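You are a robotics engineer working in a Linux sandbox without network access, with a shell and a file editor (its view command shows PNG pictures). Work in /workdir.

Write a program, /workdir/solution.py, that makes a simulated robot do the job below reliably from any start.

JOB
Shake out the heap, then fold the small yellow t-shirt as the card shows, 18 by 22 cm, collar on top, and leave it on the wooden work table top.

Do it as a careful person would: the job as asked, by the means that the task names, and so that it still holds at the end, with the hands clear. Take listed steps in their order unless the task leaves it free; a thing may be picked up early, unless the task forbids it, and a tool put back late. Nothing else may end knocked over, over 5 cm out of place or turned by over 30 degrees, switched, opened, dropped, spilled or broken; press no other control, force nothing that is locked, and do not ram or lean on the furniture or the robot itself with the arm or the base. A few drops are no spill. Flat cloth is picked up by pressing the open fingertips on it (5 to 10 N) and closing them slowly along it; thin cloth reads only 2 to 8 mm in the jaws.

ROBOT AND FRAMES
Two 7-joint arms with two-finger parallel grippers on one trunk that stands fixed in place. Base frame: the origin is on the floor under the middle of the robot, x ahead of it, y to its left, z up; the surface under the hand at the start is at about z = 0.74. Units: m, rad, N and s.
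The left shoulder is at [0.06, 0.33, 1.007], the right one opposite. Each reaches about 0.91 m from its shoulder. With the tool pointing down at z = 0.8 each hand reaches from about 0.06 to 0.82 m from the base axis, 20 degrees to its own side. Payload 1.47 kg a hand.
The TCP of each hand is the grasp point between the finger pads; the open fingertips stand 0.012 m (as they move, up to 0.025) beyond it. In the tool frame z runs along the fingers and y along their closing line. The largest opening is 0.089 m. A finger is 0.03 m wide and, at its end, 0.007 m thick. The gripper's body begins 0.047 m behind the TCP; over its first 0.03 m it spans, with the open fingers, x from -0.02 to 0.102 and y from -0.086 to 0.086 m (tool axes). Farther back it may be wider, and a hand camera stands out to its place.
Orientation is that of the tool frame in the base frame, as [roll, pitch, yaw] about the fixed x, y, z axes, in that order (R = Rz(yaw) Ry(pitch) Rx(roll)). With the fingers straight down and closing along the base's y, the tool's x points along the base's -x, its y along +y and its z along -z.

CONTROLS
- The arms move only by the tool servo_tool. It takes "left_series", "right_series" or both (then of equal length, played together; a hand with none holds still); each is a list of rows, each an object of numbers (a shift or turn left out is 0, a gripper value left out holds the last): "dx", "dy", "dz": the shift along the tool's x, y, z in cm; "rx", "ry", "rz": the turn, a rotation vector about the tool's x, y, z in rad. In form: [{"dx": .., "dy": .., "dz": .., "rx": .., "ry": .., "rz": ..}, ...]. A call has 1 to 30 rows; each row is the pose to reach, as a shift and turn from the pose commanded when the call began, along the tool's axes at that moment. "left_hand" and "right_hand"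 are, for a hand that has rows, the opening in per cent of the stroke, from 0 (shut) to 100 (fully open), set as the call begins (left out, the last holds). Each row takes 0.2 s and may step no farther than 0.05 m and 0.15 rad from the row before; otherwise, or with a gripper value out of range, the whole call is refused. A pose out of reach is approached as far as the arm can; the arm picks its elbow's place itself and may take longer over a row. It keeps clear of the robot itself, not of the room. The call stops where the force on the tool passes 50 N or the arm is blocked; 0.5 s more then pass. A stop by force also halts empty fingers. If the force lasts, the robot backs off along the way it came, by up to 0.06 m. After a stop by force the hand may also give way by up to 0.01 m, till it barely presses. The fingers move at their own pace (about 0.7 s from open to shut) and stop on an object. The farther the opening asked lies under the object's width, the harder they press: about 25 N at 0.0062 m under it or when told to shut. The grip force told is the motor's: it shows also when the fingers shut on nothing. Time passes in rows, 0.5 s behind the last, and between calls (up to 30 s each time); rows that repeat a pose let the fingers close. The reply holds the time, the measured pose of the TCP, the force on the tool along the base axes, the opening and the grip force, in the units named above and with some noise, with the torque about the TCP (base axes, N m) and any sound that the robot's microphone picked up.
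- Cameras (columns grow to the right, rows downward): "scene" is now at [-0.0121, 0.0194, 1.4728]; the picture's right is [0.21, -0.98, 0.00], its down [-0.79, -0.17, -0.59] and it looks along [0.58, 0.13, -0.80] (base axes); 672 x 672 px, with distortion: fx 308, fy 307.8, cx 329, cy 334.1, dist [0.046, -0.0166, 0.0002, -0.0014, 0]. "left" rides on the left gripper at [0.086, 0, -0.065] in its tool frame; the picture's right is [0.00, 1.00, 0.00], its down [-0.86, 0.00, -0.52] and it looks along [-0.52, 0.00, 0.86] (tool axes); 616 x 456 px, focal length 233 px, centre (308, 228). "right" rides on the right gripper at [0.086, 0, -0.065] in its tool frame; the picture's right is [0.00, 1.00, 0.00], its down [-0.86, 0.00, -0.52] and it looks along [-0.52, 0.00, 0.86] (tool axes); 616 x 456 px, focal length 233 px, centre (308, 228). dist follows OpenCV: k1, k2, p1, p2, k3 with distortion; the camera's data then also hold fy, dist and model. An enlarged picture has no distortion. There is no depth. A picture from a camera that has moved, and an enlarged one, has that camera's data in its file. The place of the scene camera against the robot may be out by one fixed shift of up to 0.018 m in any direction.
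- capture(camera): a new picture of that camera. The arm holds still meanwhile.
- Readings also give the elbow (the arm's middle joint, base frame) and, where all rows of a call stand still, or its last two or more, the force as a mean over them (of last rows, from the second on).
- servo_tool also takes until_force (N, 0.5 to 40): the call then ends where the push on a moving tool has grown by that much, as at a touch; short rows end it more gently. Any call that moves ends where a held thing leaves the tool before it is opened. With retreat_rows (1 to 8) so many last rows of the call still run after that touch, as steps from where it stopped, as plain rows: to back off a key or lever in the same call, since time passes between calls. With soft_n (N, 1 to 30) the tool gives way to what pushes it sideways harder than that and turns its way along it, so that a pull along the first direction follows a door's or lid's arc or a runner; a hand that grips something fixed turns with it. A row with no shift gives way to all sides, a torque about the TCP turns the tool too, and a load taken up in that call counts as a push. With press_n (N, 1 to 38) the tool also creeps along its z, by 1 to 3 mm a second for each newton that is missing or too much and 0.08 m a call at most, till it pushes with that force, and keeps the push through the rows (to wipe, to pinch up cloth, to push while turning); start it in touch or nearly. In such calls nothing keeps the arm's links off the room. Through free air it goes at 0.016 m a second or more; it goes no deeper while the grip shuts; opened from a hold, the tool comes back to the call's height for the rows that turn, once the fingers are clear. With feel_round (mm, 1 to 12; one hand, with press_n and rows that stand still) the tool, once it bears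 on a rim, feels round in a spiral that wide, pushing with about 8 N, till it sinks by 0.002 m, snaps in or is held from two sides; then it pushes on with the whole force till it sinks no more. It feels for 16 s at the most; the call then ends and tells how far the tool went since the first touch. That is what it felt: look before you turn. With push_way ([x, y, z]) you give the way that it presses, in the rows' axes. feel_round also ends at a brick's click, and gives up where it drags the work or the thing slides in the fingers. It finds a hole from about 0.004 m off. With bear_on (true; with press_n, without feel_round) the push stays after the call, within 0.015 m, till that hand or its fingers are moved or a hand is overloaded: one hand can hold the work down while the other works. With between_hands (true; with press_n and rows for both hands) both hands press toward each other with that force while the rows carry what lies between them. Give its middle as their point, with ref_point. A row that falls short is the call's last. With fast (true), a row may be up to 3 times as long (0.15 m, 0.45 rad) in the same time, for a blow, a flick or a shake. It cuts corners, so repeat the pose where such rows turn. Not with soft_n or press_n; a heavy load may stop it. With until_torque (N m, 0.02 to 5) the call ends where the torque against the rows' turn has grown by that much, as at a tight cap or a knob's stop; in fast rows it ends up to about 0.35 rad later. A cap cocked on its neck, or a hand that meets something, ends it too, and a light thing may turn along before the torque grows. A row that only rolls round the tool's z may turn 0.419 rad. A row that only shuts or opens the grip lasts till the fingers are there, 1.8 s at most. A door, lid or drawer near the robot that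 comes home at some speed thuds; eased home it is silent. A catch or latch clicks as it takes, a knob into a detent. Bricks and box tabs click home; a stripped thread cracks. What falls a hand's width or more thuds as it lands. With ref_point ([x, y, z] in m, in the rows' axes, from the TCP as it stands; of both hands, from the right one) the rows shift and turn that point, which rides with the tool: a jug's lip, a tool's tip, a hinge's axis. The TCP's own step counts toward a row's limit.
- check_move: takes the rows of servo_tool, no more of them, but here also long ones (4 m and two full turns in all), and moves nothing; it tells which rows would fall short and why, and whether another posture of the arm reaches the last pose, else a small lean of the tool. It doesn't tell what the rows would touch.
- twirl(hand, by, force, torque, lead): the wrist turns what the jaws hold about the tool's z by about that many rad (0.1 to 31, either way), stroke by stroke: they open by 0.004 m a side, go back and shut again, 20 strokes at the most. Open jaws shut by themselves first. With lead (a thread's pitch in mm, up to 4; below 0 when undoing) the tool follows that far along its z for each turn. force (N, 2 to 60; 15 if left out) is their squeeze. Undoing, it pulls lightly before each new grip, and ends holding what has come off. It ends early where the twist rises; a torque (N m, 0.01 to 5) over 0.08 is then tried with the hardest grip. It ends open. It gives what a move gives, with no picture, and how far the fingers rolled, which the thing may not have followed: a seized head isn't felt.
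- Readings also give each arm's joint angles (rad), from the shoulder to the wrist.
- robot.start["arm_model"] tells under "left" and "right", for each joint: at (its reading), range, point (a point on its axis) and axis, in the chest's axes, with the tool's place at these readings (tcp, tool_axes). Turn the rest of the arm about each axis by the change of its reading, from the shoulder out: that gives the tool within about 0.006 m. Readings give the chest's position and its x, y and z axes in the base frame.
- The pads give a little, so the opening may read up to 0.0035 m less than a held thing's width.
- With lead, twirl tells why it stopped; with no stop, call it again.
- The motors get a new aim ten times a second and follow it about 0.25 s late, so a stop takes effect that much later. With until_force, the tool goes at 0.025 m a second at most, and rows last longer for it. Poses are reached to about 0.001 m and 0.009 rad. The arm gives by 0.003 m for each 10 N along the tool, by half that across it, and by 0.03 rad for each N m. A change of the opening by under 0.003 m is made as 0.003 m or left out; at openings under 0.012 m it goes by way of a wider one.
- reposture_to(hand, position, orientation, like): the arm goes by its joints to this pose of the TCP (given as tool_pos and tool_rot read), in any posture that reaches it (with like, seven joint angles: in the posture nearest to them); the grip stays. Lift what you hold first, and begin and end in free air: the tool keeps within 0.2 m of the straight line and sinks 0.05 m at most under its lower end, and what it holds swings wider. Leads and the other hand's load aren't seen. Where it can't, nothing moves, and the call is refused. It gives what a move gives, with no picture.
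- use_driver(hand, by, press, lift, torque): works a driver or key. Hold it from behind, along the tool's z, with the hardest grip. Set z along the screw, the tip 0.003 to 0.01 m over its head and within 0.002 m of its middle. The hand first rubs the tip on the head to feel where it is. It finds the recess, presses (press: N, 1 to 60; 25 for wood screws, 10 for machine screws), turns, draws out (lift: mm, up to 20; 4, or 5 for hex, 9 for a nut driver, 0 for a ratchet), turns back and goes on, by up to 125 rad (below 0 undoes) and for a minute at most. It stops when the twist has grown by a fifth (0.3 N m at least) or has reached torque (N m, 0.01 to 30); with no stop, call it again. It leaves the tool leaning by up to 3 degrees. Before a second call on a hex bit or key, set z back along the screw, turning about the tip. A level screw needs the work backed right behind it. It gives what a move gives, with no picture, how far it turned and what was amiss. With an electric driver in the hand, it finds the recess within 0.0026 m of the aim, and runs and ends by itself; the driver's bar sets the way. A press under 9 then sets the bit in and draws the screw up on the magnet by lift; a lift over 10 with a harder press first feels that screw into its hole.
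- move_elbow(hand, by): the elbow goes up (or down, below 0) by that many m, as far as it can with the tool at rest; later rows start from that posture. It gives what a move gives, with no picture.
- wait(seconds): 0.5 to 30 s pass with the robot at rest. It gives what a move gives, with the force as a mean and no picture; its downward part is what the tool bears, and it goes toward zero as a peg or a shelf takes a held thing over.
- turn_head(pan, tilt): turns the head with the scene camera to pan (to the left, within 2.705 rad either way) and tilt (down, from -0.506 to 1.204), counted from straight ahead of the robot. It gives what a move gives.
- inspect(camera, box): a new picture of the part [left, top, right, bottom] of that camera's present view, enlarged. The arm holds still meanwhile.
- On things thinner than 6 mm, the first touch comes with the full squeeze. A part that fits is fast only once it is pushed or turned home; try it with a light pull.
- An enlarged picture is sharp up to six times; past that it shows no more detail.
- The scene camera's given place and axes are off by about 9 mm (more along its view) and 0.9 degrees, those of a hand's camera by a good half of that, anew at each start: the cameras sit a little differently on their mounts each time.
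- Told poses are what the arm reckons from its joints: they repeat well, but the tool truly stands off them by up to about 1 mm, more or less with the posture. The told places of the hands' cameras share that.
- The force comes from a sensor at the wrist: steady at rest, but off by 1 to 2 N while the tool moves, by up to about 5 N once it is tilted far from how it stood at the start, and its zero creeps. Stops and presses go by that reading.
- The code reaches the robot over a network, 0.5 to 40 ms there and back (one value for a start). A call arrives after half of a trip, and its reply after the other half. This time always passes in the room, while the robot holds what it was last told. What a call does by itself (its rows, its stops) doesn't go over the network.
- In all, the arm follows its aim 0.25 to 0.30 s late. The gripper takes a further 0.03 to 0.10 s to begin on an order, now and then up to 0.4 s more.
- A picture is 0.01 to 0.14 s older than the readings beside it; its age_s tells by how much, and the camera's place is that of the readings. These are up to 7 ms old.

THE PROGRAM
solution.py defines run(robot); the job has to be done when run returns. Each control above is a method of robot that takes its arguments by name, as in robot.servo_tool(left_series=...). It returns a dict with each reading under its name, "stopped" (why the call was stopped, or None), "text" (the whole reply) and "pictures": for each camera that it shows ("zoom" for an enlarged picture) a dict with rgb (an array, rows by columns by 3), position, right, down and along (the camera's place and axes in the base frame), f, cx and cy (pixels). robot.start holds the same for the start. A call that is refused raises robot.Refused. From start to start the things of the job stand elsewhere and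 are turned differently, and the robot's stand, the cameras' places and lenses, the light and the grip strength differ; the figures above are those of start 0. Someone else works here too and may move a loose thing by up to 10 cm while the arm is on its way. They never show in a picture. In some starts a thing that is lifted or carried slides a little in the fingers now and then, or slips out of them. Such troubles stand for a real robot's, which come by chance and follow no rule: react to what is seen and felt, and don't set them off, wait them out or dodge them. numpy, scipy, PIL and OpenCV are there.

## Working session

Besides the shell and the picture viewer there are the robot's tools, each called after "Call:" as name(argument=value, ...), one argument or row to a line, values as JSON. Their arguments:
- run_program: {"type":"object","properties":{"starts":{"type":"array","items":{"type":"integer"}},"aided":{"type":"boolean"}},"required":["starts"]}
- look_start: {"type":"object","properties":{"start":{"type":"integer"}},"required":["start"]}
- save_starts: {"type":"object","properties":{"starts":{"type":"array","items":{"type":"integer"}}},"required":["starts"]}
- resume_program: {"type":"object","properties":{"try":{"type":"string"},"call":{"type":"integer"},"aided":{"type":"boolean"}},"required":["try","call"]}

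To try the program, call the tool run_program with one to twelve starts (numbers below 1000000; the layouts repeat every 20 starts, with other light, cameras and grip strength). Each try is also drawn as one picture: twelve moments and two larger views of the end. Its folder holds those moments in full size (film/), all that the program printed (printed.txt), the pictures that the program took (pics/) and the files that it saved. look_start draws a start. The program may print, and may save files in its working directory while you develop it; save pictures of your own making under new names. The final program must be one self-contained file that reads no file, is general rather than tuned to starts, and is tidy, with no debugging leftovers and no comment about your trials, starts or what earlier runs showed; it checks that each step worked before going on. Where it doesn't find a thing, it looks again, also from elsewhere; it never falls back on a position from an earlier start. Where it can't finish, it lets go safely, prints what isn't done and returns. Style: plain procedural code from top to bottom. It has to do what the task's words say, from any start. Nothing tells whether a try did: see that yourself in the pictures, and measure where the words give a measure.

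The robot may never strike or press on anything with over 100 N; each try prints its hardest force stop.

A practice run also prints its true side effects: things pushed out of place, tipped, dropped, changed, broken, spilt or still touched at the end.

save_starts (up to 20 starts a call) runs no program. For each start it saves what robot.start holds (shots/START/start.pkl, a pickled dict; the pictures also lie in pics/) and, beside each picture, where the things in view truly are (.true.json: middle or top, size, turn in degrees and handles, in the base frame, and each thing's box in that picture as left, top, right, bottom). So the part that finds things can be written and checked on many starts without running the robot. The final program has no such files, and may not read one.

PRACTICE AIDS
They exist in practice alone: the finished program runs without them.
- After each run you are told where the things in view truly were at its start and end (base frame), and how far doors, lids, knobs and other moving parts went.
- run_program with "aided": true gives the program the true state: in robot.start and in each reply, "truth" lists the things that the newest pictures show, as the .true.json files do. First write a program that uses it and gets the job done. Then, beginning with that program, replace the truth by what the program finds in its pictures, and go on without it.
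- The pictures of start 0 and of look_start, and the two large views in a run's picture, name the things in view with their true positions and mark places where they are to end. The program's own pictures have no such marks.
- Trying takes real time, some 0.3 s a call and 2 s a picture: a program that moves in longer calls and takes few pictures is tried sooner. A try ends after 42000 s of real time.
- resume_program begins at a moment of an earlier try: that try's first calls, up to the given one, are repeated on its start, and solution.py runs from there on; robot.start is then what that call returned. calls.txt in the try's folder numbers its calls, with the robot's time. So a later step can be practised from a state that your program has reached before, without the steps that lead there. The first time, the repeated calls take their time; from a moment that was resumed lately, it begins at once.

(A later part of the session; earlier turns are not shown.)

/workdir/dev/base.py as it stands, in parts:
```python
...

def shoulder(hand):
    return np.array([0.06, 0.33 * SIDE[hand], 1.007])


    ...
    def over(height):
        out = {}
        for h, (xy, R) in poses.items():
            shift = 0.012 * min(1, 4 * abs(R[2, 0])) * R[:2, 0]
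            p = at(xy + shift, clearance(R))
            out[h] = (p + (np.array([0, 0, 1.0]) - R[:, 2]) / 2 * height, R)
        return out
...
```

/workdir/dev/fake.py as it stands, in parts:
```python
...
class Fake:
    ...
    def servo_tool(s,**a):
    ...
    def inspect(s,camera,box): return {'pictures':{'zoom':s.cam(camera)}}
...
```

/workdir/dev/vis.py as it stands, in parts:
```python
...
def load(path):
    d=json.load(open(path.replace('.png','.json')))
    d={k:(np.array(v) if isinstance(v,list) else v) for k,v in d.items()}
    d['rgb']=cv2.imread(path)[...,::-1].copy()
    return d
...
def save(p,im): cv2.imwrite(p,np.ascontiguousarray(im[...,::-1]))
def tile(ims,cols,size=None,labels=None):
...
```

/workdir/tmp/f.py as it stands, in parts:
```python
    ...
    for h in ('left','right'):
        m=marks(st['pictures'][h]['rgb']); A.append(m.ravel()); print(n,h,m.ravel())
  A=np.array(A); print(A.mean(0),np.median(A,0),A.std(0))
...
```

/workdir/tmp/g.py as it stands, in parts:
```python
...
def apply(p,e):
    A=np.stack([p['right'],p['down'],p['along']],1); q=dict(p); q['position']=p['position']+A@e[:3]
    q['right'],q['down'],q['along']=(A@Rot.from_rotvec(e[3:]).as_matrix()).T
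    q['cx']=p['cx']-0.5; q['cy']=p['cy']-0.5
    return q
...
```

View /workdir/tmp/a.png

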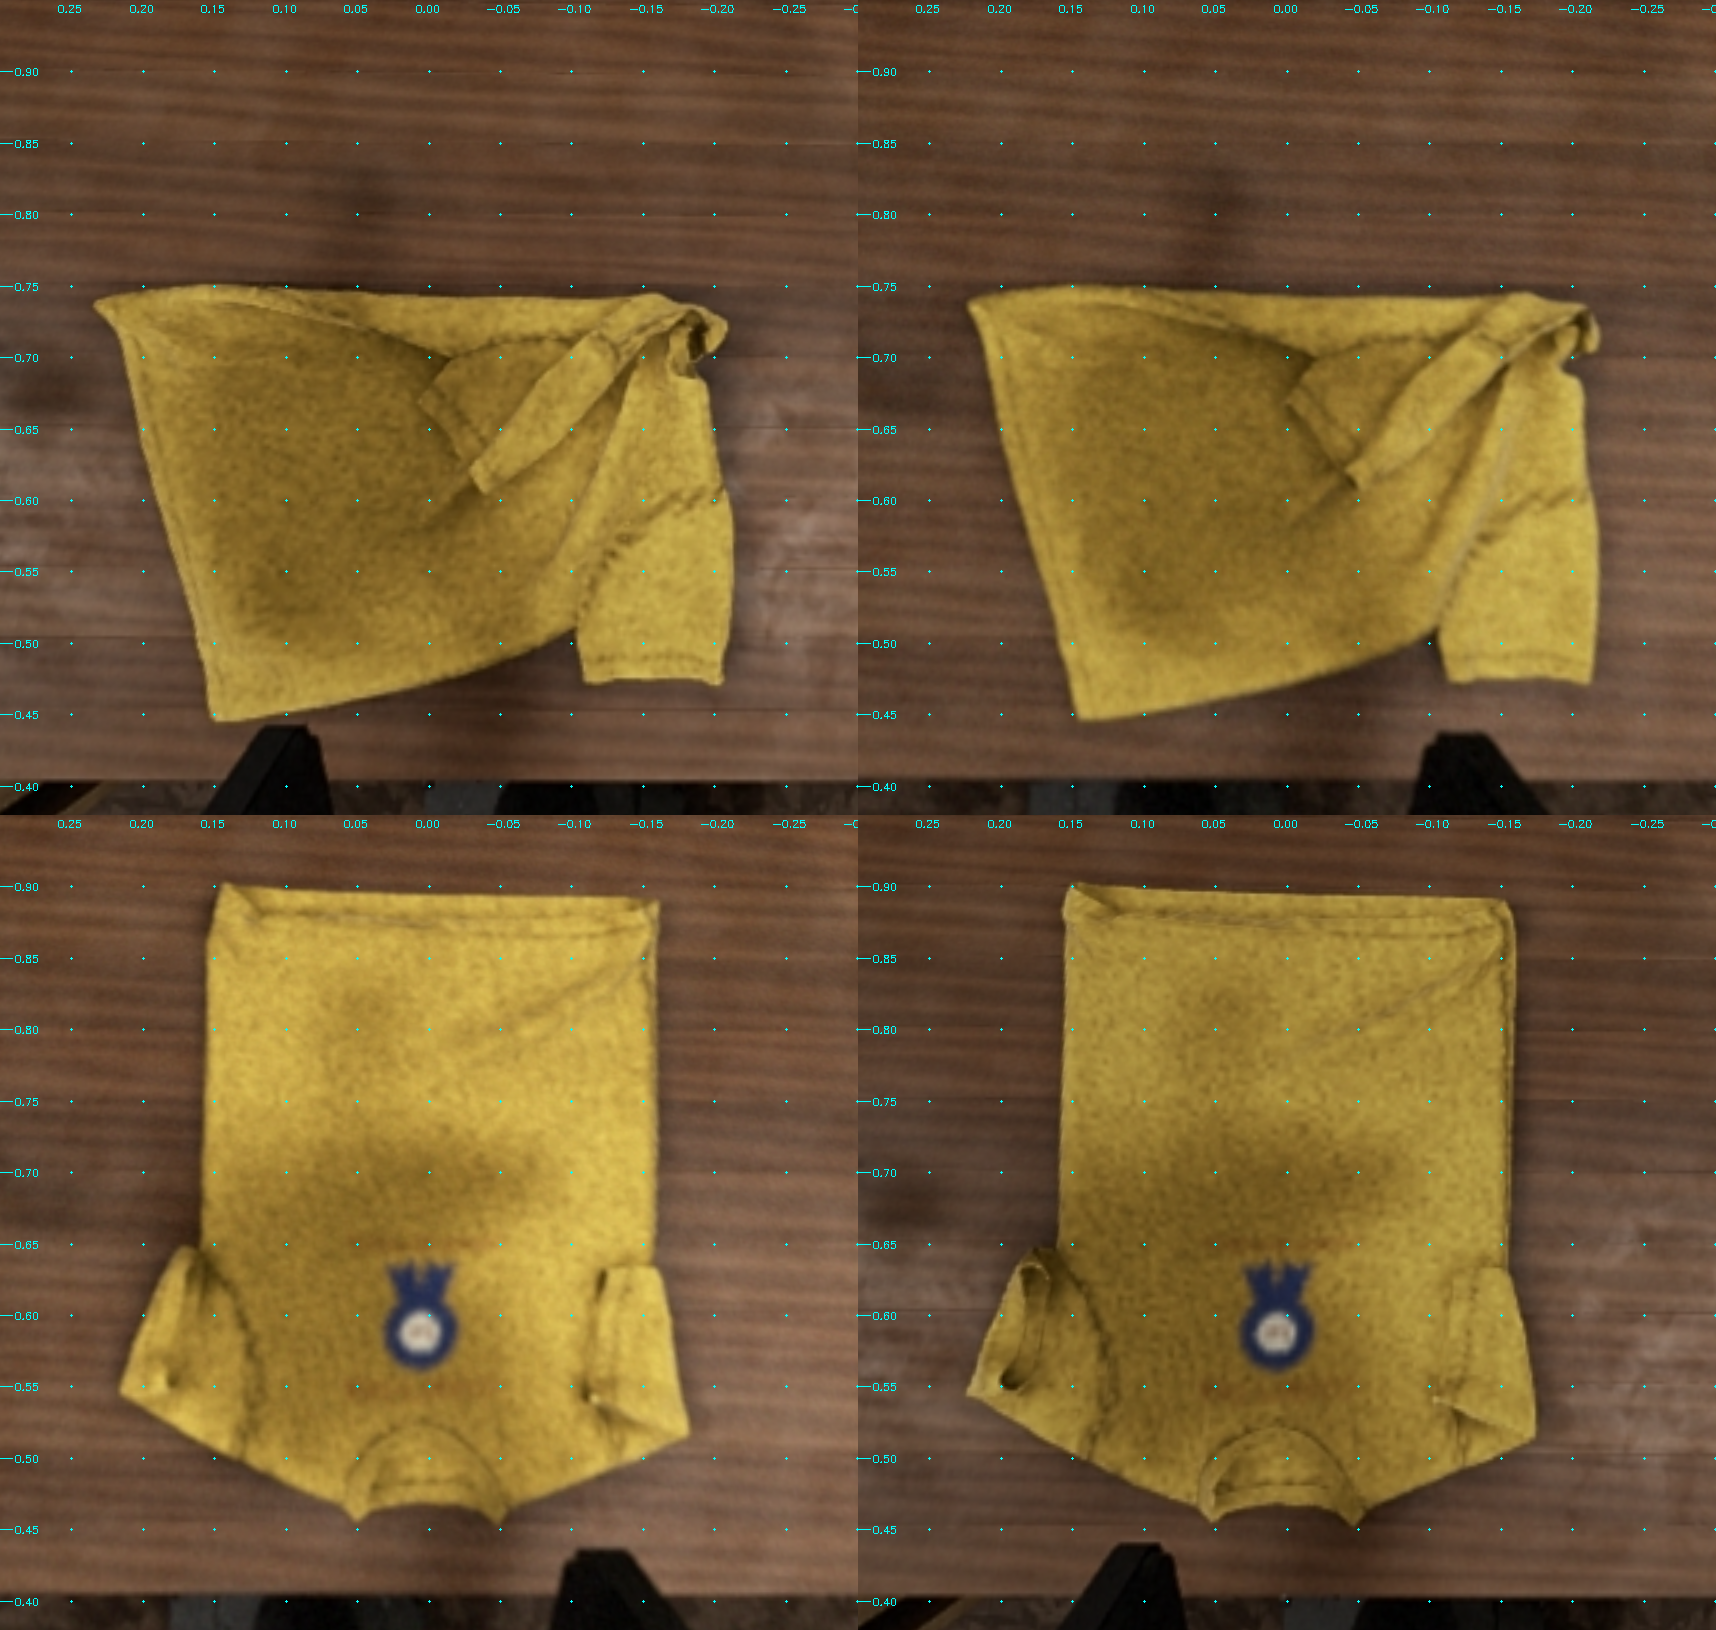

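```bash
mkdir -p /workdir/src && cd /workdir/src && cat > a_base.py <<'E'
"""Shake out a heaped t-shirt and fold it as the card shows: face down, sides in, hem up, turn over."""
import cv2
import numpy as np
from scipy.optimize import least_squares, minimize
from scipy.spatial.transform import Rotation

HANDS = ("left", "right")
SIDE = {"left": 1.0, "right": -1.0}
UP = np.array([0.0, 0.0, 1.0])
TIP = 0.0245            # how far the nearly shut fingertips stand beyond the TCP
WIDTH, LENGTH = 0.18, 0.22          # the folded size on the card
OPENING = 40            # per cent, for a pinch
BITE = 0.022            # cloth that a pinch takes, from the edge to the inner finger
DRAW = 0.016            # how far the inner finger draws the cloth along as it shuts

# The plan view of the table: rows run toward the robot, columns to its right.
CELL, FAR, LEFT = 0.002, 0.98, 0.56
GRID = np.stack(np.meshgrid(np.arange(FAR, 0.32, -CELL), np.arange(LEFT, -0.66, -CELL), indexing="ij"), -1)

# The flat shirt: along from the hem, and across from the middle.
HALF = np.array([(0, 0.157), (0.258, 0.157), (0.245, 0.195), (0.333, 0.243), (0.40, 0.13), (0.435, 0.06),
                 (0.445, 0.05), (0.433, 0.02)])
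PATTERN = np.vstack([HALF, HALF[::-1] * (1, -1)])
PLACES = {"hem": (0.0, 0.157), "sleeve": (0.333, 0.243), "shoulder": (0.388, 0.15)}
MIDDLE = np.array([0.23, 0.0])

state = {}


class Trouble(Exception):
    """A step did not work; the shirt has to be put down and looked at again."""


# ---------------------------------------------------------------- geometry

def unit(v):
    return np.asarray(v, float) / max(np.linalg.norm(v), 1e-9)


def way(angle):
    return np.array([np.cos(angle), np.sin(angle)])


def angle_of(v):
    return float(np.arctan2(v[1], v[0]))


def across(v):
    return np.array([-v[1], v[0]])


def wrap(angle, period=2 * np.pi):
    return (angle + period / 2) % period - period / 2


def at(xy, height):
    return np.array([xy[0], xy[1], state["table"] + height])


def down(heading=0.0, lean=0.0, toward=None):
    """Tool axes: fingers down, camera on the side of heading, fingertips swung by lean to the side of toward."""
    toward = heading if toward is None else toward
    tilt = Rotation.from_rotvec(np.array([np.sin(toward), -np.cos(toward), 0.0]) * lean)
    return (tilt * Rotation.from_euler("z", heading)).as_matrix() @ np.diag([1.0, -1.0, -1.0])


def shoulder(hand):
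    return np.array([0.06, 0.33 * SIDE[hand], 1.007])


def azimuth(hand, point):
    return angle_of(point[:2] - shoulder(hand)[:2])


def reaches(hand, point, axes):
    wrist = point - (0.247 + TIP) * axes[:, 2] - shoulder(hand)
    along = wrist @ axes[:, 2]
    return np.hypot(along, np.linalg.norm(wrist - along * axes[:, 2]) - 0.076) < 0.625


def pose(hand, point, heading, least=0.0, toward=None):
    """The fingertips at point, with the tool leaning no more than the reach asks for."""
    toward = azimuth(hand, point) if toward is None else toward
    for lean in np.arange(least, 1.4, 0.02):
        axes = down(heading, lean, toward)
        if reaches(hand, point, axes):
            break
    return point, axes


def arm_points(hand, point, axes):
    """Points along the forearm, wrist, gripper and camera, with the elbow up."""
    flange = point - (0.247 + TIP) * axes[:, 2]
    back = shoulder(hand) - flange
    wrist = flange + 0.076 * unit(back - (back @ axes[:, 2]) * axes[:, 2])
    line = wrist - shoulder(hand)
    span = min(np.linalg.norm(line), 0.645)
    along = (0.298 ** 2 - 0.351 ** 2 + span ** 2) / (2 * span)
    lift = unit(UP - unit(line)[2] * unit(line)) * np.sqrt(max(0.298 ** 2 - along ** 2, 0))
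    elbow = shoulder(hand) + unit(line) * along + lift
    body = point - 0.1 * axes[:, 2]
    joints = [elbow, wrist, flange, body, body + 0.065 * axes[:, 0]]
    return np.vstack([np.linspace(a, b, 8) for a, b in zip(joints, joints[1:])])


def gap(poses):
    """The least distance between the middle lines of the two arms."""
    left, right = (arm_points(hand, *poses[hand]) for hand in HANDS)
    return np.linalg.norm(left[:, None] - right, axis=-1).min()


# ---------------------------------------------------------------- moving

def axes_of(hand):
    return Rotation.from_euler("xyz", state["reply"][hand + "_tool_rot"]).as_matrix()


def heading_of(hand):
    axes = axes_of(hand)
    return angle_of(axes[:2, 0] - axes[:2, 2] * axes[2, 0] / (axes[2, 2] - 1))


def tip(hand):
    return np.array(state["reply"][hand + "_tool_pos"]) + axes_of(hand)[:, 2] * TIP


def holds(hand):
    return 0.0008 < state["reply"][hand + "_grip_width"] < 0.03 and hand in state["shut"]


def row(hand, point, axes):
    start = axes_of(hand)
    shift = start.T @ (point - axes[:, 2] * TIP - state["reply"][hand + "_tool_pos"]) * 100
    turn = Rotation.from_matrix(start.T @ axes).as_rotvec()
    return dict(zip(("dx", "dy", "dz", "rx", "ry", "rz"), (round(float(v), 4) for v in (*shift, *turn))))


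def play(paths, opening=None, **options):
    """Run the hands through lists of poses; raises Trouble at a stop or where the cloth is lost."""
    if opening is not None:
        state["shut"] = state["shut"] | set(paths) if opening == 0 else state["shut"] - set(paths)
    count = len(next(iter(paths.values())))
    for first in range(0, count, 30):
        call = dict(options)
        for hand, path in paths.items():
            call[hand + "_series"] = [row(hand, *p) for p in path[first:first + 30]]
            if opening is not None:
                call[hand + "_hand"] = opening
        t, t0 = time.time(), state["reply"]["time"]  #dev
        state["reply"] = state["robot"].servo_tool(**call)
        miss = max(np.linalg.norm(tip(h) - paths[h][min(first + 29, count - 1)][0]) for h in paths)  #dev
        log("      servo", min(30, count - first), "rows", round(state["reply"]["time"] - t0, 1), "s", round(time.time() - t), "real", state["reply"]["stopped"] or "", "MISS %.3f" % miss if miss > 0.006 and "press_n" not in options else "", "GAP %.3f" % g if (g := min(gap({h: paths[h][k] if h in paths else (tip(h), axes_of(h)) for h in HANDS}) for k in range(count))) < 0.15 else "")  #dev
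        if state["reply"]["stopped"] and "until_force" not in options:
            raise Trouble("a move was stopped: " + state["reply"]["stopped"])
        if not all(holds(hand) for hand in state["shut"]):
            raise Trouble("a hand has no cloth in it")


def travel(stations, step=0.045, opening=None, **options):
    """Go through stations (hand: pose, and maybe a step of their own) in straight lines."""
    hands = [hand for hand in HANDS if any(hand in station for station in stations)]
    now = {hand: (tip(hand), axes_of(hand)) for hand in hands}
    paths = {hand: [] for hand in hands}
    for station in stations:
        goal = {hand: station.get(hand, now[hand]) for hand in hands}
        turns = {hand: Rotation.from_matrix(now[hand][1].T @ goal[hand][1]).as_rotvec() for hand in hands}
        count = 1
        for hand in hands:
            far = np.linalg.norm(goal[hand][0] - now[hand][0]) + TIP * np.linalg.norm(turns[hand][:2])
            count = max(count, far / station.get("step", step),
                        np.linalg.norm(turns[hand]) / (0.3 if options.get("fast") else 0.135))
        for share in np.linspace(0, 1, int(np.ceil(count)) + 1)[1:]:
            for hand in hands:
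                point, axes = now[hand]
                paths[hand].append((point + (goal[hand][0] - point) * share,
                                    axes @ Rotation.from_rotvec(turns[hand] * share).as_matrix()))
        now = goal
    play(paths, opening, **options)


def raised(hands, by):
    return {hand: (tip(hand) + UP * by, axes_of(hand)) for hand in hands}


def aside(hand):
    return at((0.40, 0.46 * SIDE[hand]), 0.38), down(0.3 * SIDE[hand])


def pinch_pose(hand, xy, heading, least=0.0):
    """A pose on the table with both fingertips level, turned toward the arm's own line if the reach asks for it."""
    point = at(xy, 0.03)
    line = azimuth(hand, point)
    off = wrap(heading - line, np.pi)
    for share in (1.0, 0.75, 0.5, 0.25, 0.0):
        for lean in np.arange(0, 0.76 if share else 1.0, 0.04):
            axes = down(heading - off * (1 - share), max(lean, least) if lean else least)
            if reaches(hand, point, axes):
                return at(xy, 0.0), axes
    return at(xy, 0.0), axes


def hover(poses, height):
    """Poses that stand off the table by height, back along the fingers."""
    return {hand: (point + UP * 0.015 * abs(axes[2, 0]) + (UP - axes[:, 2]) / 2 * height, axes)
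            for hand, (point, axes) in poses.items()}


def pinch(poses, opening=OPENING, force=6):
    """Press the open fingertips on the cloth and shut them along it."""
    first = {hand: aside(hand) for hand in HANDS} | hover(poses, 0.11)
    travel([first], 0.1, opening, fast=True)
    travel([hover(poses, 0.04), dict(hover(poses, 0.008), step=0.03)])
    play({hand: [(tip(hand), axes_of(hand))] * 4 for hand in poses}, press_n=force)
    report("  pressed")  #dev
    play({hand: [(tip(hand) + axes_of(hand)[:, 0] * 0.0002 * k, axes_of(hand)) for k in (1, 2, 1)]
          for hand in poses}, 0, press_n=force)
    report("  closed")  #dev


def let_go(opening=55, shift=None):
    """Open the hands that are shut and draw them up, clear of the cloth."""
    hands = sorted(state["shut"])
    stations = []
    for height, share in ((0.001, 0), (0.002, 0), (0.003, 0), (0.025, 0.6), (0.06, 1), (0.10, 1)):
        stations.append({hand: (tip(hand) + (UP - axes_of(hand)[:, 2]) / 2 * height
                                + (np.append(shift, 0) * share if shift is not None else 0), axes_of(hand))
                         for hand in hands})
    travel(stations, opening=opening)
    report("  released")  #dev

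E
cat > b_see.py <<'E'

# ---------------------------------------------------------------- seeing

def project(picture, points):
    points = np.asarray(points, float) - picture["position"]
    depth = np.maximum(points @ picture["along"], 1e-3)
    x, y = points @ picture["right"] / depth, points @ picture["down"] / depth
    if picture.get("dist") is not None:
        k1, k2, p1, p2, k3 = picture["dist"]
        r = np.minimum(x * x + y * y, 3)
        gain = 1 + k1 * r + k2 * r * r + k3 * r ** 3
        x, y = x * gain + 2 * p1 * x * y + p2 * (r + 2 * x * x), y * gain + p1 * (r + 2 * y * y) + 2 * p2 * x * y
    return np.stack([x * picture["f"] + picture["cx"], y * picture.get("fy", picture["f"]) + picture["cy"]], -1) - 0.5


def yellow(rgb):
    r, g, b = np.moveaxis(cv2.GaussianBlur(rgb.astype(np.float32), (0, 0), 0.7), -1, 0)
    return (g - b > 0.30 * (r + 6)) & (g - b > 0.52 * (r - b)) & (r > 0.9 * g)


def blue(rgb):
    r, g, b = np.moveaxis(cv2.GaussianBlur(rgb.astype(np.float32), (0, 0), 0.7), -1, 0)
    return (b > 1.25 * r + 4) & (b > 1.2 * g + 3)


def finger_marks(rgb):
    """The innermost column and the top row of each open finger in a hand camera's picture."""
    bright = cv2.resize(rgb[235:345, 160:456].max(-1).astype(np.float32), None, fx=4, fy=4,
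                        interpolation=cv2.INTER_CUBIC)
    marks = []
    for part, side in ((bright[:, :592], -1), (bright[:, :591:-1], 1)):
        part = cv2.GaussianBlur(part, (0, 0), 2)
        dark = part < (np.percentile(part, 5) + np.percentile(part, 50)) / 2
        _, labels, sizes, _ = cv2.connectedComponentsWithStats(dark.astype(np.uint8))
        finger = labels == 1 + np.argmax(sizes[1:, 4])
        top = np.argmax(finger.sum(1) >= 16)
        inner = np.argmax(finger[top:top + 240].sum(0)[::-1] >= 16)
        marks += [side * inner / 4, 7 + top / 4]
    return np.array(marks)


def mount_error(picture):
    """How the camera sits on its mount (shift and turn in its own axes), from where it sees its fingers."""
    marks = finger_marks(picture["rgb"])
    corners = np.array([(-0.0444, 0.044, 0.1146), (-0.047, 0.02327, 0.1025),
                        (0.0444, 0.044, 0.1146), (0.047, 0.02327, 0.1025)])

    def misfit(error):
        seen = Rotation.from_rotvec(error[3:]).inv().apply(corners - error[:3])
        pixels = seen[range(4), [0, 1, 0, 1]] / seen[:, 2] * picture["f"]
        return np.r_[(pixels - marks) / 0.7, error[:3] / 0.0035, error[3:] / 0.005]

    fit = least_squares(misfit, np.zeros(6))
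    log("   mount", marks, fit.x * 1000, fit.cost)  #dev
    return (fit.x, marks) if fit.cost < 16 else None


def plan_view(hand, height):
    """A hand camera's picture laid on the plane at that height over the table, and where it is valid."""
    picture = dict(state["robot"].capture(camera=hand)["pictures"][hand])
    error, marks = state["mount"][hand]
    axes = np.stack([picture["right"], picture["down"], picture["along"]], 1)
    picture["position"] = picture["position"] + axes @ error[:3]
    picture["right"], picture["down"], picture["along"] = (axes @ Rotation.from_rotvec(error[3:]).as_matrix()).T
    pixels = project(picture, np.dstack([GRID, np.full(GRID.shape[:2], state["table"] + height)]))
    u, v = np.moveaxis(pixels.astype(np.float32), -1, 0)
    x, y = u - picture["cx"], v - picture["cy"]
    free = y < min(marks[1], marks[3]) - 5
    if hand not in state["shut"]:
        free |= (x > marks[0] + 6) & (x < marks[2] - 6) & (y < 150)
    return cv2.remap(picture["rgb"], u, v, cv2.INTER_LINEAR), free & (abs(x) < picture["cx"] - 2) & (v > 1)


def lookout(x=0.62, y=0.0, lean=0.33):
    return {hand: pose(hand, at((x, y + 0.15 * SIDE[hand]), 0.36), 0.0, lean, 0.0) for hand in HANDS}


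def go_and_rest(station):
    travel([station], 0.1, 100, fast=True)
    travel([station])


def biggest(mask):
    """The largest patch of a mask, filled, with its outline on the table; None if there is none to speak of."""
    mask = cv2.morphologyEx(mask.astype(np.uint8), cv2.MORPH_OPEN, np.ones((3, 3)))
    mask = cv2.morphologyEx(mask, cv2.MORPH_CLOSE, np.ones((5, 5)))
    contours = cv2.findContours(mask, cv2.RETR_EXTERNAL, cv2.CHAIN_APPROX_NONE)[0]
    contour = max(contours, key=cv2.contourArea, default=None)
    if contour is None or cv2.contourArea(contour) * CELL ** 2 < 0.006:
        return None
    return cv2.drawContours(np.zeros_like(mask), [contour], 0, 1, -1) > 0, GRID[contour[:, 0, 1], contour[:, 0, 0]]


def combine(views):
    """The shirt as all views that see a place agree on it: its mask, outline and the blue of its print."""
    cloth = np.any([valid for _, valid in views], 0)
    for rgb, valid in views:
        near = cv2.dilate(yellow(rgb).astype(np.uint8), np.ones((21, 21))) > 0
        ink = cv2.dilate((blue(rgb) & near).astype(np.uint8), np.ones((3, 3))) > 0
        cloth &= yellow(rgb) | ink | ~valid
    found = biggest(cloth)
    if found is None:
        return None
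    ink = np.any([blue(rgb) & valid for rgb, valid in views], 0) & found[0]
    return {"mask": found[0], "outline": found[1], "print": GRID[ink], "views": views}


def look(height=0.005, x=0.62):
    """Find the shirt from above with both hand cameras; from further places too if it isn't there."""
    for y in (0.0, 0.15, -0.15):
        go_and_rest(lookout(x, y))
        shirt = combine([plan_view(hand, height) for hand in HANDS])
        if shirt:
            report("look")  #dev
            return shirt
    raise Trouble("the shirt is not to be seen on the table")


def front_edge(views):
    """Where the table top begins, seen as the sharpest rise in brightness ahead of the robot."""
    rows = (GRID[:, 0, 0] < 0.55)
    rises = []
    for rgb, valid in views:
        red = np.log(rgb[..., 0] + 8.0)
        usable = valid & ~yellow(rgb) & (abs(GRID[..., 1]) < 0.3)
        rises.append(np.where(np.roll(usable, 2, 0) & np.roll(usable, -2, 0),
                              np.roll(red, 2, 0) - np.roll(red, -2, 0), 0)[rows][:-2])
    return float(GRID[rows, 0, 0][np.argmax(np.hstack(rises).sum(1))])


def print_faces_robot(place):
    """Whether the head camera sees the blue of the print about this place on the hanging shirt."""
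    scene = state["scene"]
    centre = project(scene, place)
    half = 0.09 * scene["f"] / ((place - scene["position"]) @ scene["along"])
    box = [int(v) for v in np.clip(np.r_[centre - half, centre + half], 0, scene["rgb"].shape[0])]
    rgb = state["robot"].inspect(camera="scene", box=box)["pictures"]["zoom"]["rgb"]
    dump("face", rgb)  #dev
    log("   face: blue", blue(rgb).mean(), "yellow", yellow(rgb).mean())  #dev
    return blue(rgb).mean() > 0.008


# ---------------------------------------------------------------- the shirt's pattern, folded over once

def rim(polygon, spacing=0.01):
    return np.vstack([np.linspace(a, b, int(np.linalg.norm(b - a) / spacing) + 1, endpoint=False)
                      for a, b in zip(polygon, np.roll(polygon, -1, 0))])


def beyond(fit, points):
    """How far points of the pattern lie beyond the crease of fit = (x, y, turn, crease angle, crease offset)."""
    return (np.asarray(points) - MIDDLE) @ way(fit[3]) - fit[4]


def placed(fit, points):
    return fit[:2] + (np.asarray(points) - MIDDLE) @ np.array([way(fit[2]), across(way(fit[2]))])


def folded(fit, points):
    """Where points of the pattern lie on the table."""
    return placed(fit, points - 2 * np.maximum(beyond(fit, points), 0)[..., None] * way(fit[3]))


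def drawn(fit, edge, shrink=2):
    depth = beyond(fit, edge)[:, None]
    picture = np.zeros((GRID.shape[0] // shrink, GRID.shape[1] // shrink), np.uint8)
    for shift in (np.maximum(depth, 0), depth + np.maximum(depth, 0)) if depth.max() > 0 else (0 * depth,):
        cells = ((FAR, LEFT) - placed(fit, edge - shift * way(fit[3])))[:, ::-1] / CELL / shrink
        cv2.fillPoly(picture, [np.round(cells * 16).astype(np.int32)], 1, shift=4)
    return picture


def signature(mask, shrink=2):
    """The middle of a shape and how far it reaches from there in 72 directions."""
    points = GRID[::shrink, ::shrink][:mask.shape[0], :mask.shape[1]][mask > 0]
    centre = points.mean(0)
    offsets = points - centre
    reach = np.zeros(72)
    sectors = np.round(np.arctan2(offsets[:, 1], offsets[:, 0]) / (np.pi / 36)).astype(int) % 72
    np.maximum.at(reach, sectors, np.linalg.norm(offsets, axis=1))
    return centre, reach


def fit_pattern(shirt):
    """The place and single crease of the pattern that best explain the outline, and the share they explain."""
    edge = rim(PATTERN)
    if "shapes" not in state:
        creases = [(0.0, 0.4)] + [(a, d) for a in np.arange(36) * np.pi / 18 for d in np.arange(0, 0.2, 0.02)]
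        state["shapes"] = [(crease, *signature(drawn(np.array([0.65, 0, 0, *crease]), edge))) for crease in creases]
    mask = shirt["mask"][::2, ::2][:GRID.shape[0] // 2, :GRID.shape[1] // 2].astype(np.uint8)
    centre, reach = signature(mask)
    turned = np.array([np.roll(reach, -k) for k in range(72)])
    guesses = []
    for crease, middle, shape in state["shapes"]:
        errors = np.abs(turned - shape).mean(1)
        turn = np.argmin(errors) * np.pi / 36
        origin = centre + ((0.65, 0) - middle) @ np.array([way(turn), across(way(turn))])
        guesses.append((errors.min(), np.array([*origin, turn, *crease])))
    guesses.sort(key=lambda guess: guess[0])
    starts = []
    for _, fit in guesses:
        if all(abs(wrap(fit[2] - s[2])) > 0.4 or abs(wrap(fit[3] - s[3])) > 0.4 for s in starts):
            starts.append(fit)
        if len(starts) == 7:
            break

    def unexplained(fit):
        model = drawn(fit, edge)
        return cv2.countNonZero(model ^ mask) / cv2.countNonZero(model | mask)

    steps = np.vstack([np.zeros(5), np.diag([0.015, 0.015, 0.08, 0.15, 0.02])])
    results = [minimize(unexplained, fit, method="Nelder-Mead",
                        options={"initial_simplex": fit + steps, "maxfev": 220}) for fit in starts]
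    best = min(results, key=lambda result: result.fun)
    state["others"] = sorted((round(1 - r.fun, 3), np.round(r.x[2:], 2).tolist()) for r in results)[::-1]  #dev
    return best.x, 1 - best.fun


def nearest(outline, point):
    return outline[np.argmin(np.linalg.norm(outline - point, axis=1))]


def free_place(shirt, fit, name, side):
    """A named place of the pattern on the outline, if it is seen there with no other part of the shirt on it."""
    place = np.array(PLACES[name]) * (1, side)
    point = folded(fit, place)
    cloth = np.vstack([MIDDLE + (rim(PATTERN) - MIDDLE) * share for share in np.linspace(0.1, 1, 16)])
    foreign = folded(fit, cloth[np.linalg.norm(cloth - place, axis=1) > 0.09])
    seen = nearest(shirt["outline"], point)
    if beyond(fit, place) > 0.025 or np.linalg.norm(foreign - point, axis=1).min() < 0.028:
        return None
    return seen if np.linalg.norm(seen - point) < (0.02 if name == "shoulder" else 0.03) else None

E
cat > dev_tools.py <<'E'
import time, traceback
LOG = open("log.txt", "w", buffering=1)
V = {}


def log(*a):
    print(*[np.round(x, 3).tolist() if isinstance(x, (np.ndarray, float)) else x for x in a], file=LOG)


def report(tag=""):
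    r = state["reply"]
    log(tag, "t", r["time"], *[f"| {h[0]} {np.round(tip(h), 3).tolist()} F {r[h+'_wrist_force']} w {r[h+'_grip_width']}" for h in HANDS])
    for t in r.get("truth", []):
        if "own_corners" in t:
            log("     T", "H", t["own_corners"][:2], "S", t["own_corners"][2:], "N", t["neck"], "open", t["lies_open"], "top", t["top_z"], {k: v for k, v in t.items() if k not in ("name", "own_corners", "neck", "lies_open", "top_z", "corners", "centre", "box")})


def dump(name, rgb):
    state["n"] = state.get("n", 0) + 1
    cv2.imwrite("d%02d_%s.jpg" % (state["n"], name), np.ascontiguousarray(rgb[..., ::-1]))


def shot(centre, half, name):
    pic = state["scene"]
    c = project(pic, centre)
    h = half * pic["f"] / ((np.array(centre) - pic["position"]) @ pic["along"])
    dump(name, state["robot"].inspect(camera="scene", box=[int(b) for b in np.clip([c[0] - h, c[1] - h, c[0] + h, c[1] + h], 0, 672)])["pictures"]["zoom"]["rgb"])


def picture_of(shirt, points=(), fit=None, text=""):
    (a, va), (b, vb) = shirt["views"][:2]
    im = cv2.resize(np.where((((GRID[..., 1] > 0) & va) | ~vb)[..., None], a, b), None, fx=2, fy=2, interpolation=cv2.INTER_CUBIC)
    px = lambda p: tuple(int(round(v)) for v in ((LEFT - p[1]) / CELL * 2 + 0.5, (FAR - p[0]) / CELL * 2 + 0.5))
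    for p in shirt["outline"]:
        im[px(p)[::-1]] = (0, 255, 255)
    if fit is not None:
        e = rim(PATTERN, 0.006)
        for p, d in zip(folded(fit, e), beyond(fit, e)):
            cv2.circle(im, px(p), 1, (255, 0, 255) if d > 0 else (0, 0, 255), -1)
    for p in points:
        cv2.circle(im, px(p), 7, (255, 0, 0), 2)
    for t in state.get("reply", {}).get("truth", []):
        if "own_corners" in t:
            for k, p in zip("HHSSN", t["own_corners"] + [t["neck"]]):
                cv2.circle(im, px(p), 3, (255, 255, 255), -1)
                cv2.putText(im, k, px(p), 0, 0.7, (255, 255, 255), 2)
    im = np.ascontiguousarray(im[:, 180:940])
    cv2.putText(im, text, (5, 22), 0, 0.7, (255, 255, 255), 2)
    return im


def mark(name, shirt, points=(), fit=None, text=""):
    dump(name, picture_of(shirt, points, fit, text))
    np.savez_compressed("m%02d_%s.npz" % (state["n"], name), mask=shirt["mask"], outline=shirt["outline"], ink=shirt["print"])
E
cat > /workdir/tmp/fit.py <<'E'
import sys,glob,os,time; sys.path.insert(0,'/workdir/dev'); import vis
os.chdir('/workdir/tmp')
exec(''.join(open('/workdir/src/'+f).read() for f in ('a_base.py','b_see.py','dev_tools.py')))
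class R:
    def capture(s,camera): return {'pictures':{camera:s.p[camera]}}
state.update(robot=R(),table=0.74,shut=set())
ims=[]
for run in sys.argv[1:]:
    d='/workdir/runs/'+run+'/pics/'
    state['mount']={h:mount_error(vis.load(d+f'000_{h}.png')) for h in HANDS}
    Ls=sorted(glob.glob(d+'*left.png'))[1:6]; Rs=sorted(glob.glob(d+'*right.png'))[1:6]
    for l,r in list(zip(Ls,Rs))[2:4]:
        state['robot'].p={'left':vis.load(l),'right':vis.load(r)}
        sh=combine([plan_view(h,0.005) for h in HANDS]); t=time.time()
        fit,q=fit_pattern(sh)
        free={n+'LR'[s<0]:free_place(sh,fit,n,s) for n in PLACES for s in (1,-1)}
        free={k:v for k,v in free.items() if v is not None}
        print(run,l[-12:],round(q,3),round(time.time()-t,1),list(free),len(sh['print']),front_edge(sh['views']),state['others'][:3])
        ims.append(picture_of(sh,list(free.values()),fit,'%s %.2f'%(run,q)))
vis.save('/workdir/tmp/a.png',vis.tile(ims,4,480))
E
python3 /workdir/tmp/fit.py 006_start0 006_start2 006_start3 006_start5 005_start1 005_start2 005_start5 005_start6 005_start8 005_start9; cat /workdir/tmp/log.txt
```

```text
006_start0 040_left.png 0.782 0.6 [] 0 0.4079999999999995 [(np.float64(0.782), [4.65, 1.56, 0.0]), (np.float64(0.756), [4.28, 4.72, 0.0]), (np.float64(0.725), [2.03, 4.2, -0.01])]
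006_start0 063_left.png 0.891 0.2 ['hemL', 'sleeveL', 'shoulderL'] 0 0.4079999999999995 [(np.float64(0.891), [5.96, 4.89, 0.02]), (np.float64(0.886), [3.22, 1.35, 0.03]), (np.float64(0.884), [-0.03, 4.57, -0.02])]
006_start2 041_left.png 0.881 0.2 ['hemR', 'sleeveR'] 0 0.4059999999999995 [(np.float64(0.881), [4.94, 1.37, 0.01]), (np.float64(0.88), [4.39, 1.89, -0.01]), (np.float64(0.866), [1.48, 4.8, 0.02])]
006_start2 061_left.png 0.843 0.2 ['hemL', 'hemR'] 128 0.4059999999999995 [(np.float64(0.843), [1.45, 0.05, -0.01]), (np.float64(0.826), [4.61, 3.12, 0.01]), (np.float64(0.814), [4.86, 2.96, 0.02])]
006_start3 043_left.png 0.896 0.2 ['hemL', 'hemR', 'sleeveR', 'shoulderR'] 0 0.40399999999999947 [(np.float64(0.896), [5.08, 1.18, 0.08]), (np.float64(0.895), [1.47, 4.78, 0.09]), (np.float64(0.841), [0.12, 6.12, 0.05])]
006_start3 063_left.png 0.959 0.2 ['hemL', 'hemR', 'shoulderL', 'shoulderR'] 315 0.40199999999999947 [(np.float64(0.959), [3.13, 1.59, 0.16]), (np.float64(0.955), [3.12, 1.64, 0.17]), (np.float64(0.937), [3.11, 4.57, 0.18])]
006_start5 043_left.png 0.725 0.2 [] 67 0.4059999999999995 [(np.float64(0.725), [4.6, 1.57, -0.0]), (np.float64(0.654), [0.83, 5.45, -0.01]), (np.float64(0.647), [2.35, 4.01, 0.0])]
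006_start5 063_left.png 0.718 0.3 [] 0 0.4059999999999995 [(np.float64(0.718), [1.33, 0.98, -0.08]), (np.float64(0.708), [0.35, 4.75, -0.01]), (np.float64(0.699), [0.22, 4.74, 0.01])]
005_start1 039_left.png 0.581 0.2 [] 0 0.40399999999999947 [(np.float64(0.581), [4.71, 4.71, -0.0]), (np.float64(0.575), [1.77, 4.71, -0.0]), (np.float64(0.573), [1.8, 1.57, 0.0])]
005_start2 038_left.png 0.736 0.1 [] 0 0.4059999999999995 [(np.float64(0.736), [1.69, 1.57, -0.0]), (np.float64(0.702), [2.46, 0.82, -0.0]), (np.float64(0.701), [5.53, 3.95, 0.0])]
005_start5 038_left.png 0.581 0.1 [] 0 0.4059999999999995 [(np.float64(0.581), [4.85, 1.57, -0.0]), (np.float64(0.579), [4.9, 4.71, 0.0]), (np.float64(0.578), [1.86, 1.57, -0.0])]
005_start6 038_left.png 0.636 0.2 [] 0 0.40199999999999947 [(np.float64(0.636), [1.58, 1.57, 0.0]), (np.float64(0.623), [1.71, 4.71, 0.0]), (np.float64(0.614), [1.34, 4.71, -0.0])]
005_start8 039_left.png 0.715 0.2 [] 0 0.4099999999999995 [(np.float64(0.715), [1.31, 4.71, 0.0]), (np.float64(0.707), [5.52, 0.38, -0.0]), (np.float64(0.707), [3.09, 2.79, -0.0])]
005_start9 038_left.png 0.581 0.1 [] 0 0.4059999999999995 [(np.float64(0.581), [1.49, 1.57, 0.0]), (np.float64(0.56), [1.77, 4.71, -0.0]), (np.float64(0.551), [3.97, 5.5, 0.0])]
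   mount [-99.75, 42.75, 78.75, 42.25] [5.022, 4.229, -1.218, -0.962, 1.589, 0.894] 1.946
   mount [-83.0, 41.5, 83.75, 43.5] [-0.264, 2.756, -8.993, -1.367, -0.984, -4.954] 4.797
   mount [-96.75, 50.75, 84.0, 50.0] [3.026, 1.116, 0.171, -0.209, 1.226, 1.62] 0.573
   mount [-93.0, 63.25, 94.5, 62.75] [-0.326, -3.214, 4.16, 1.009, 0.233, 1.232] 1.221
   mount [-97.0, 61.0, 102.75, 61.5] [-1.241, -0.737, 10.783, 1.114, -0.679, -1.089] 5.008
   mount [-96.25, 59.5, 77.75, 58.25] [4.554, -3.608, -4.099, 0.346, 1.956, 2.704] 2.516
   mount [-94.75, 59.25, 98.75, 56.5] [-0.796, -0.266, 7.515, 0.718, 1.41, 6.69] 3.979
   mount [-70.5, 45.25, 94.5, 46.75] [-6.218, 0.892, -10.247, -1.102, -2.287, -3.285] 6.758
   mount [-92.0, 47.5, 94.25, 45.0] [-0.428, 3.546, 3.465, -0.409, 1.101, 6.168] 2.424
   mount [-81.25, 53.75, 91.5, 52.5] [-2.477, -1.254, -4.907, -0.192, 0.058, 3.259] 1.73
   mount [-96.75, 50.75, 84.0, 50.0] [3.026, 1.116, 0.171, -0.209, 1.226, 1.62] 0.573
   mount [-93.0, 63.25, 94.5, 62.75] [-0.326, -3.214, 4.16, 1.009, 0.233, 1.232] 1.221
   mount [-94.75, 59.25, 98.75, 56.5] [-0.796, -0.266, 7.515, 0.718, 1.41, 6.69] 3.979
   mount [-70.5, 45.25, 94.5, 46.75] [-6.218, 0.892, -10.247, -1.102, -2.287, -3.285] 6.758
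   mount [-89.5, 55.25, 89.75, 56.75] [-0.108, -1.524, -0.749, 0.233, -0.91, -3.659] 0.64
   mount [-87.5, 42.75, 81.0, 41.5] [1.683, 3.162, -7.781, -1.337, 0.998, 2.993] 3.519
   mount [-89.25, 66.5, 87.75, 65.5] [0.389, -6.245, -2.16, 1.037, 0.785, 2.39] 2.07
   mount [-81.25, 48.75, 93.25, 48.25] [-2.904, 1.071, -3.765, -0.553, -0.509, 1.443] 1.07
   mount [-85.25, 56.0, 98.5, 56.0] [-3.068, -0.86, 1.976, 0.349, -0.847, 0.236] 0.597
   mount [-103.25, 71.5, 85.75, 70.75] [3.96, -6.297, 4.997, 1.684, 1.64, 1.443] 3.498
```

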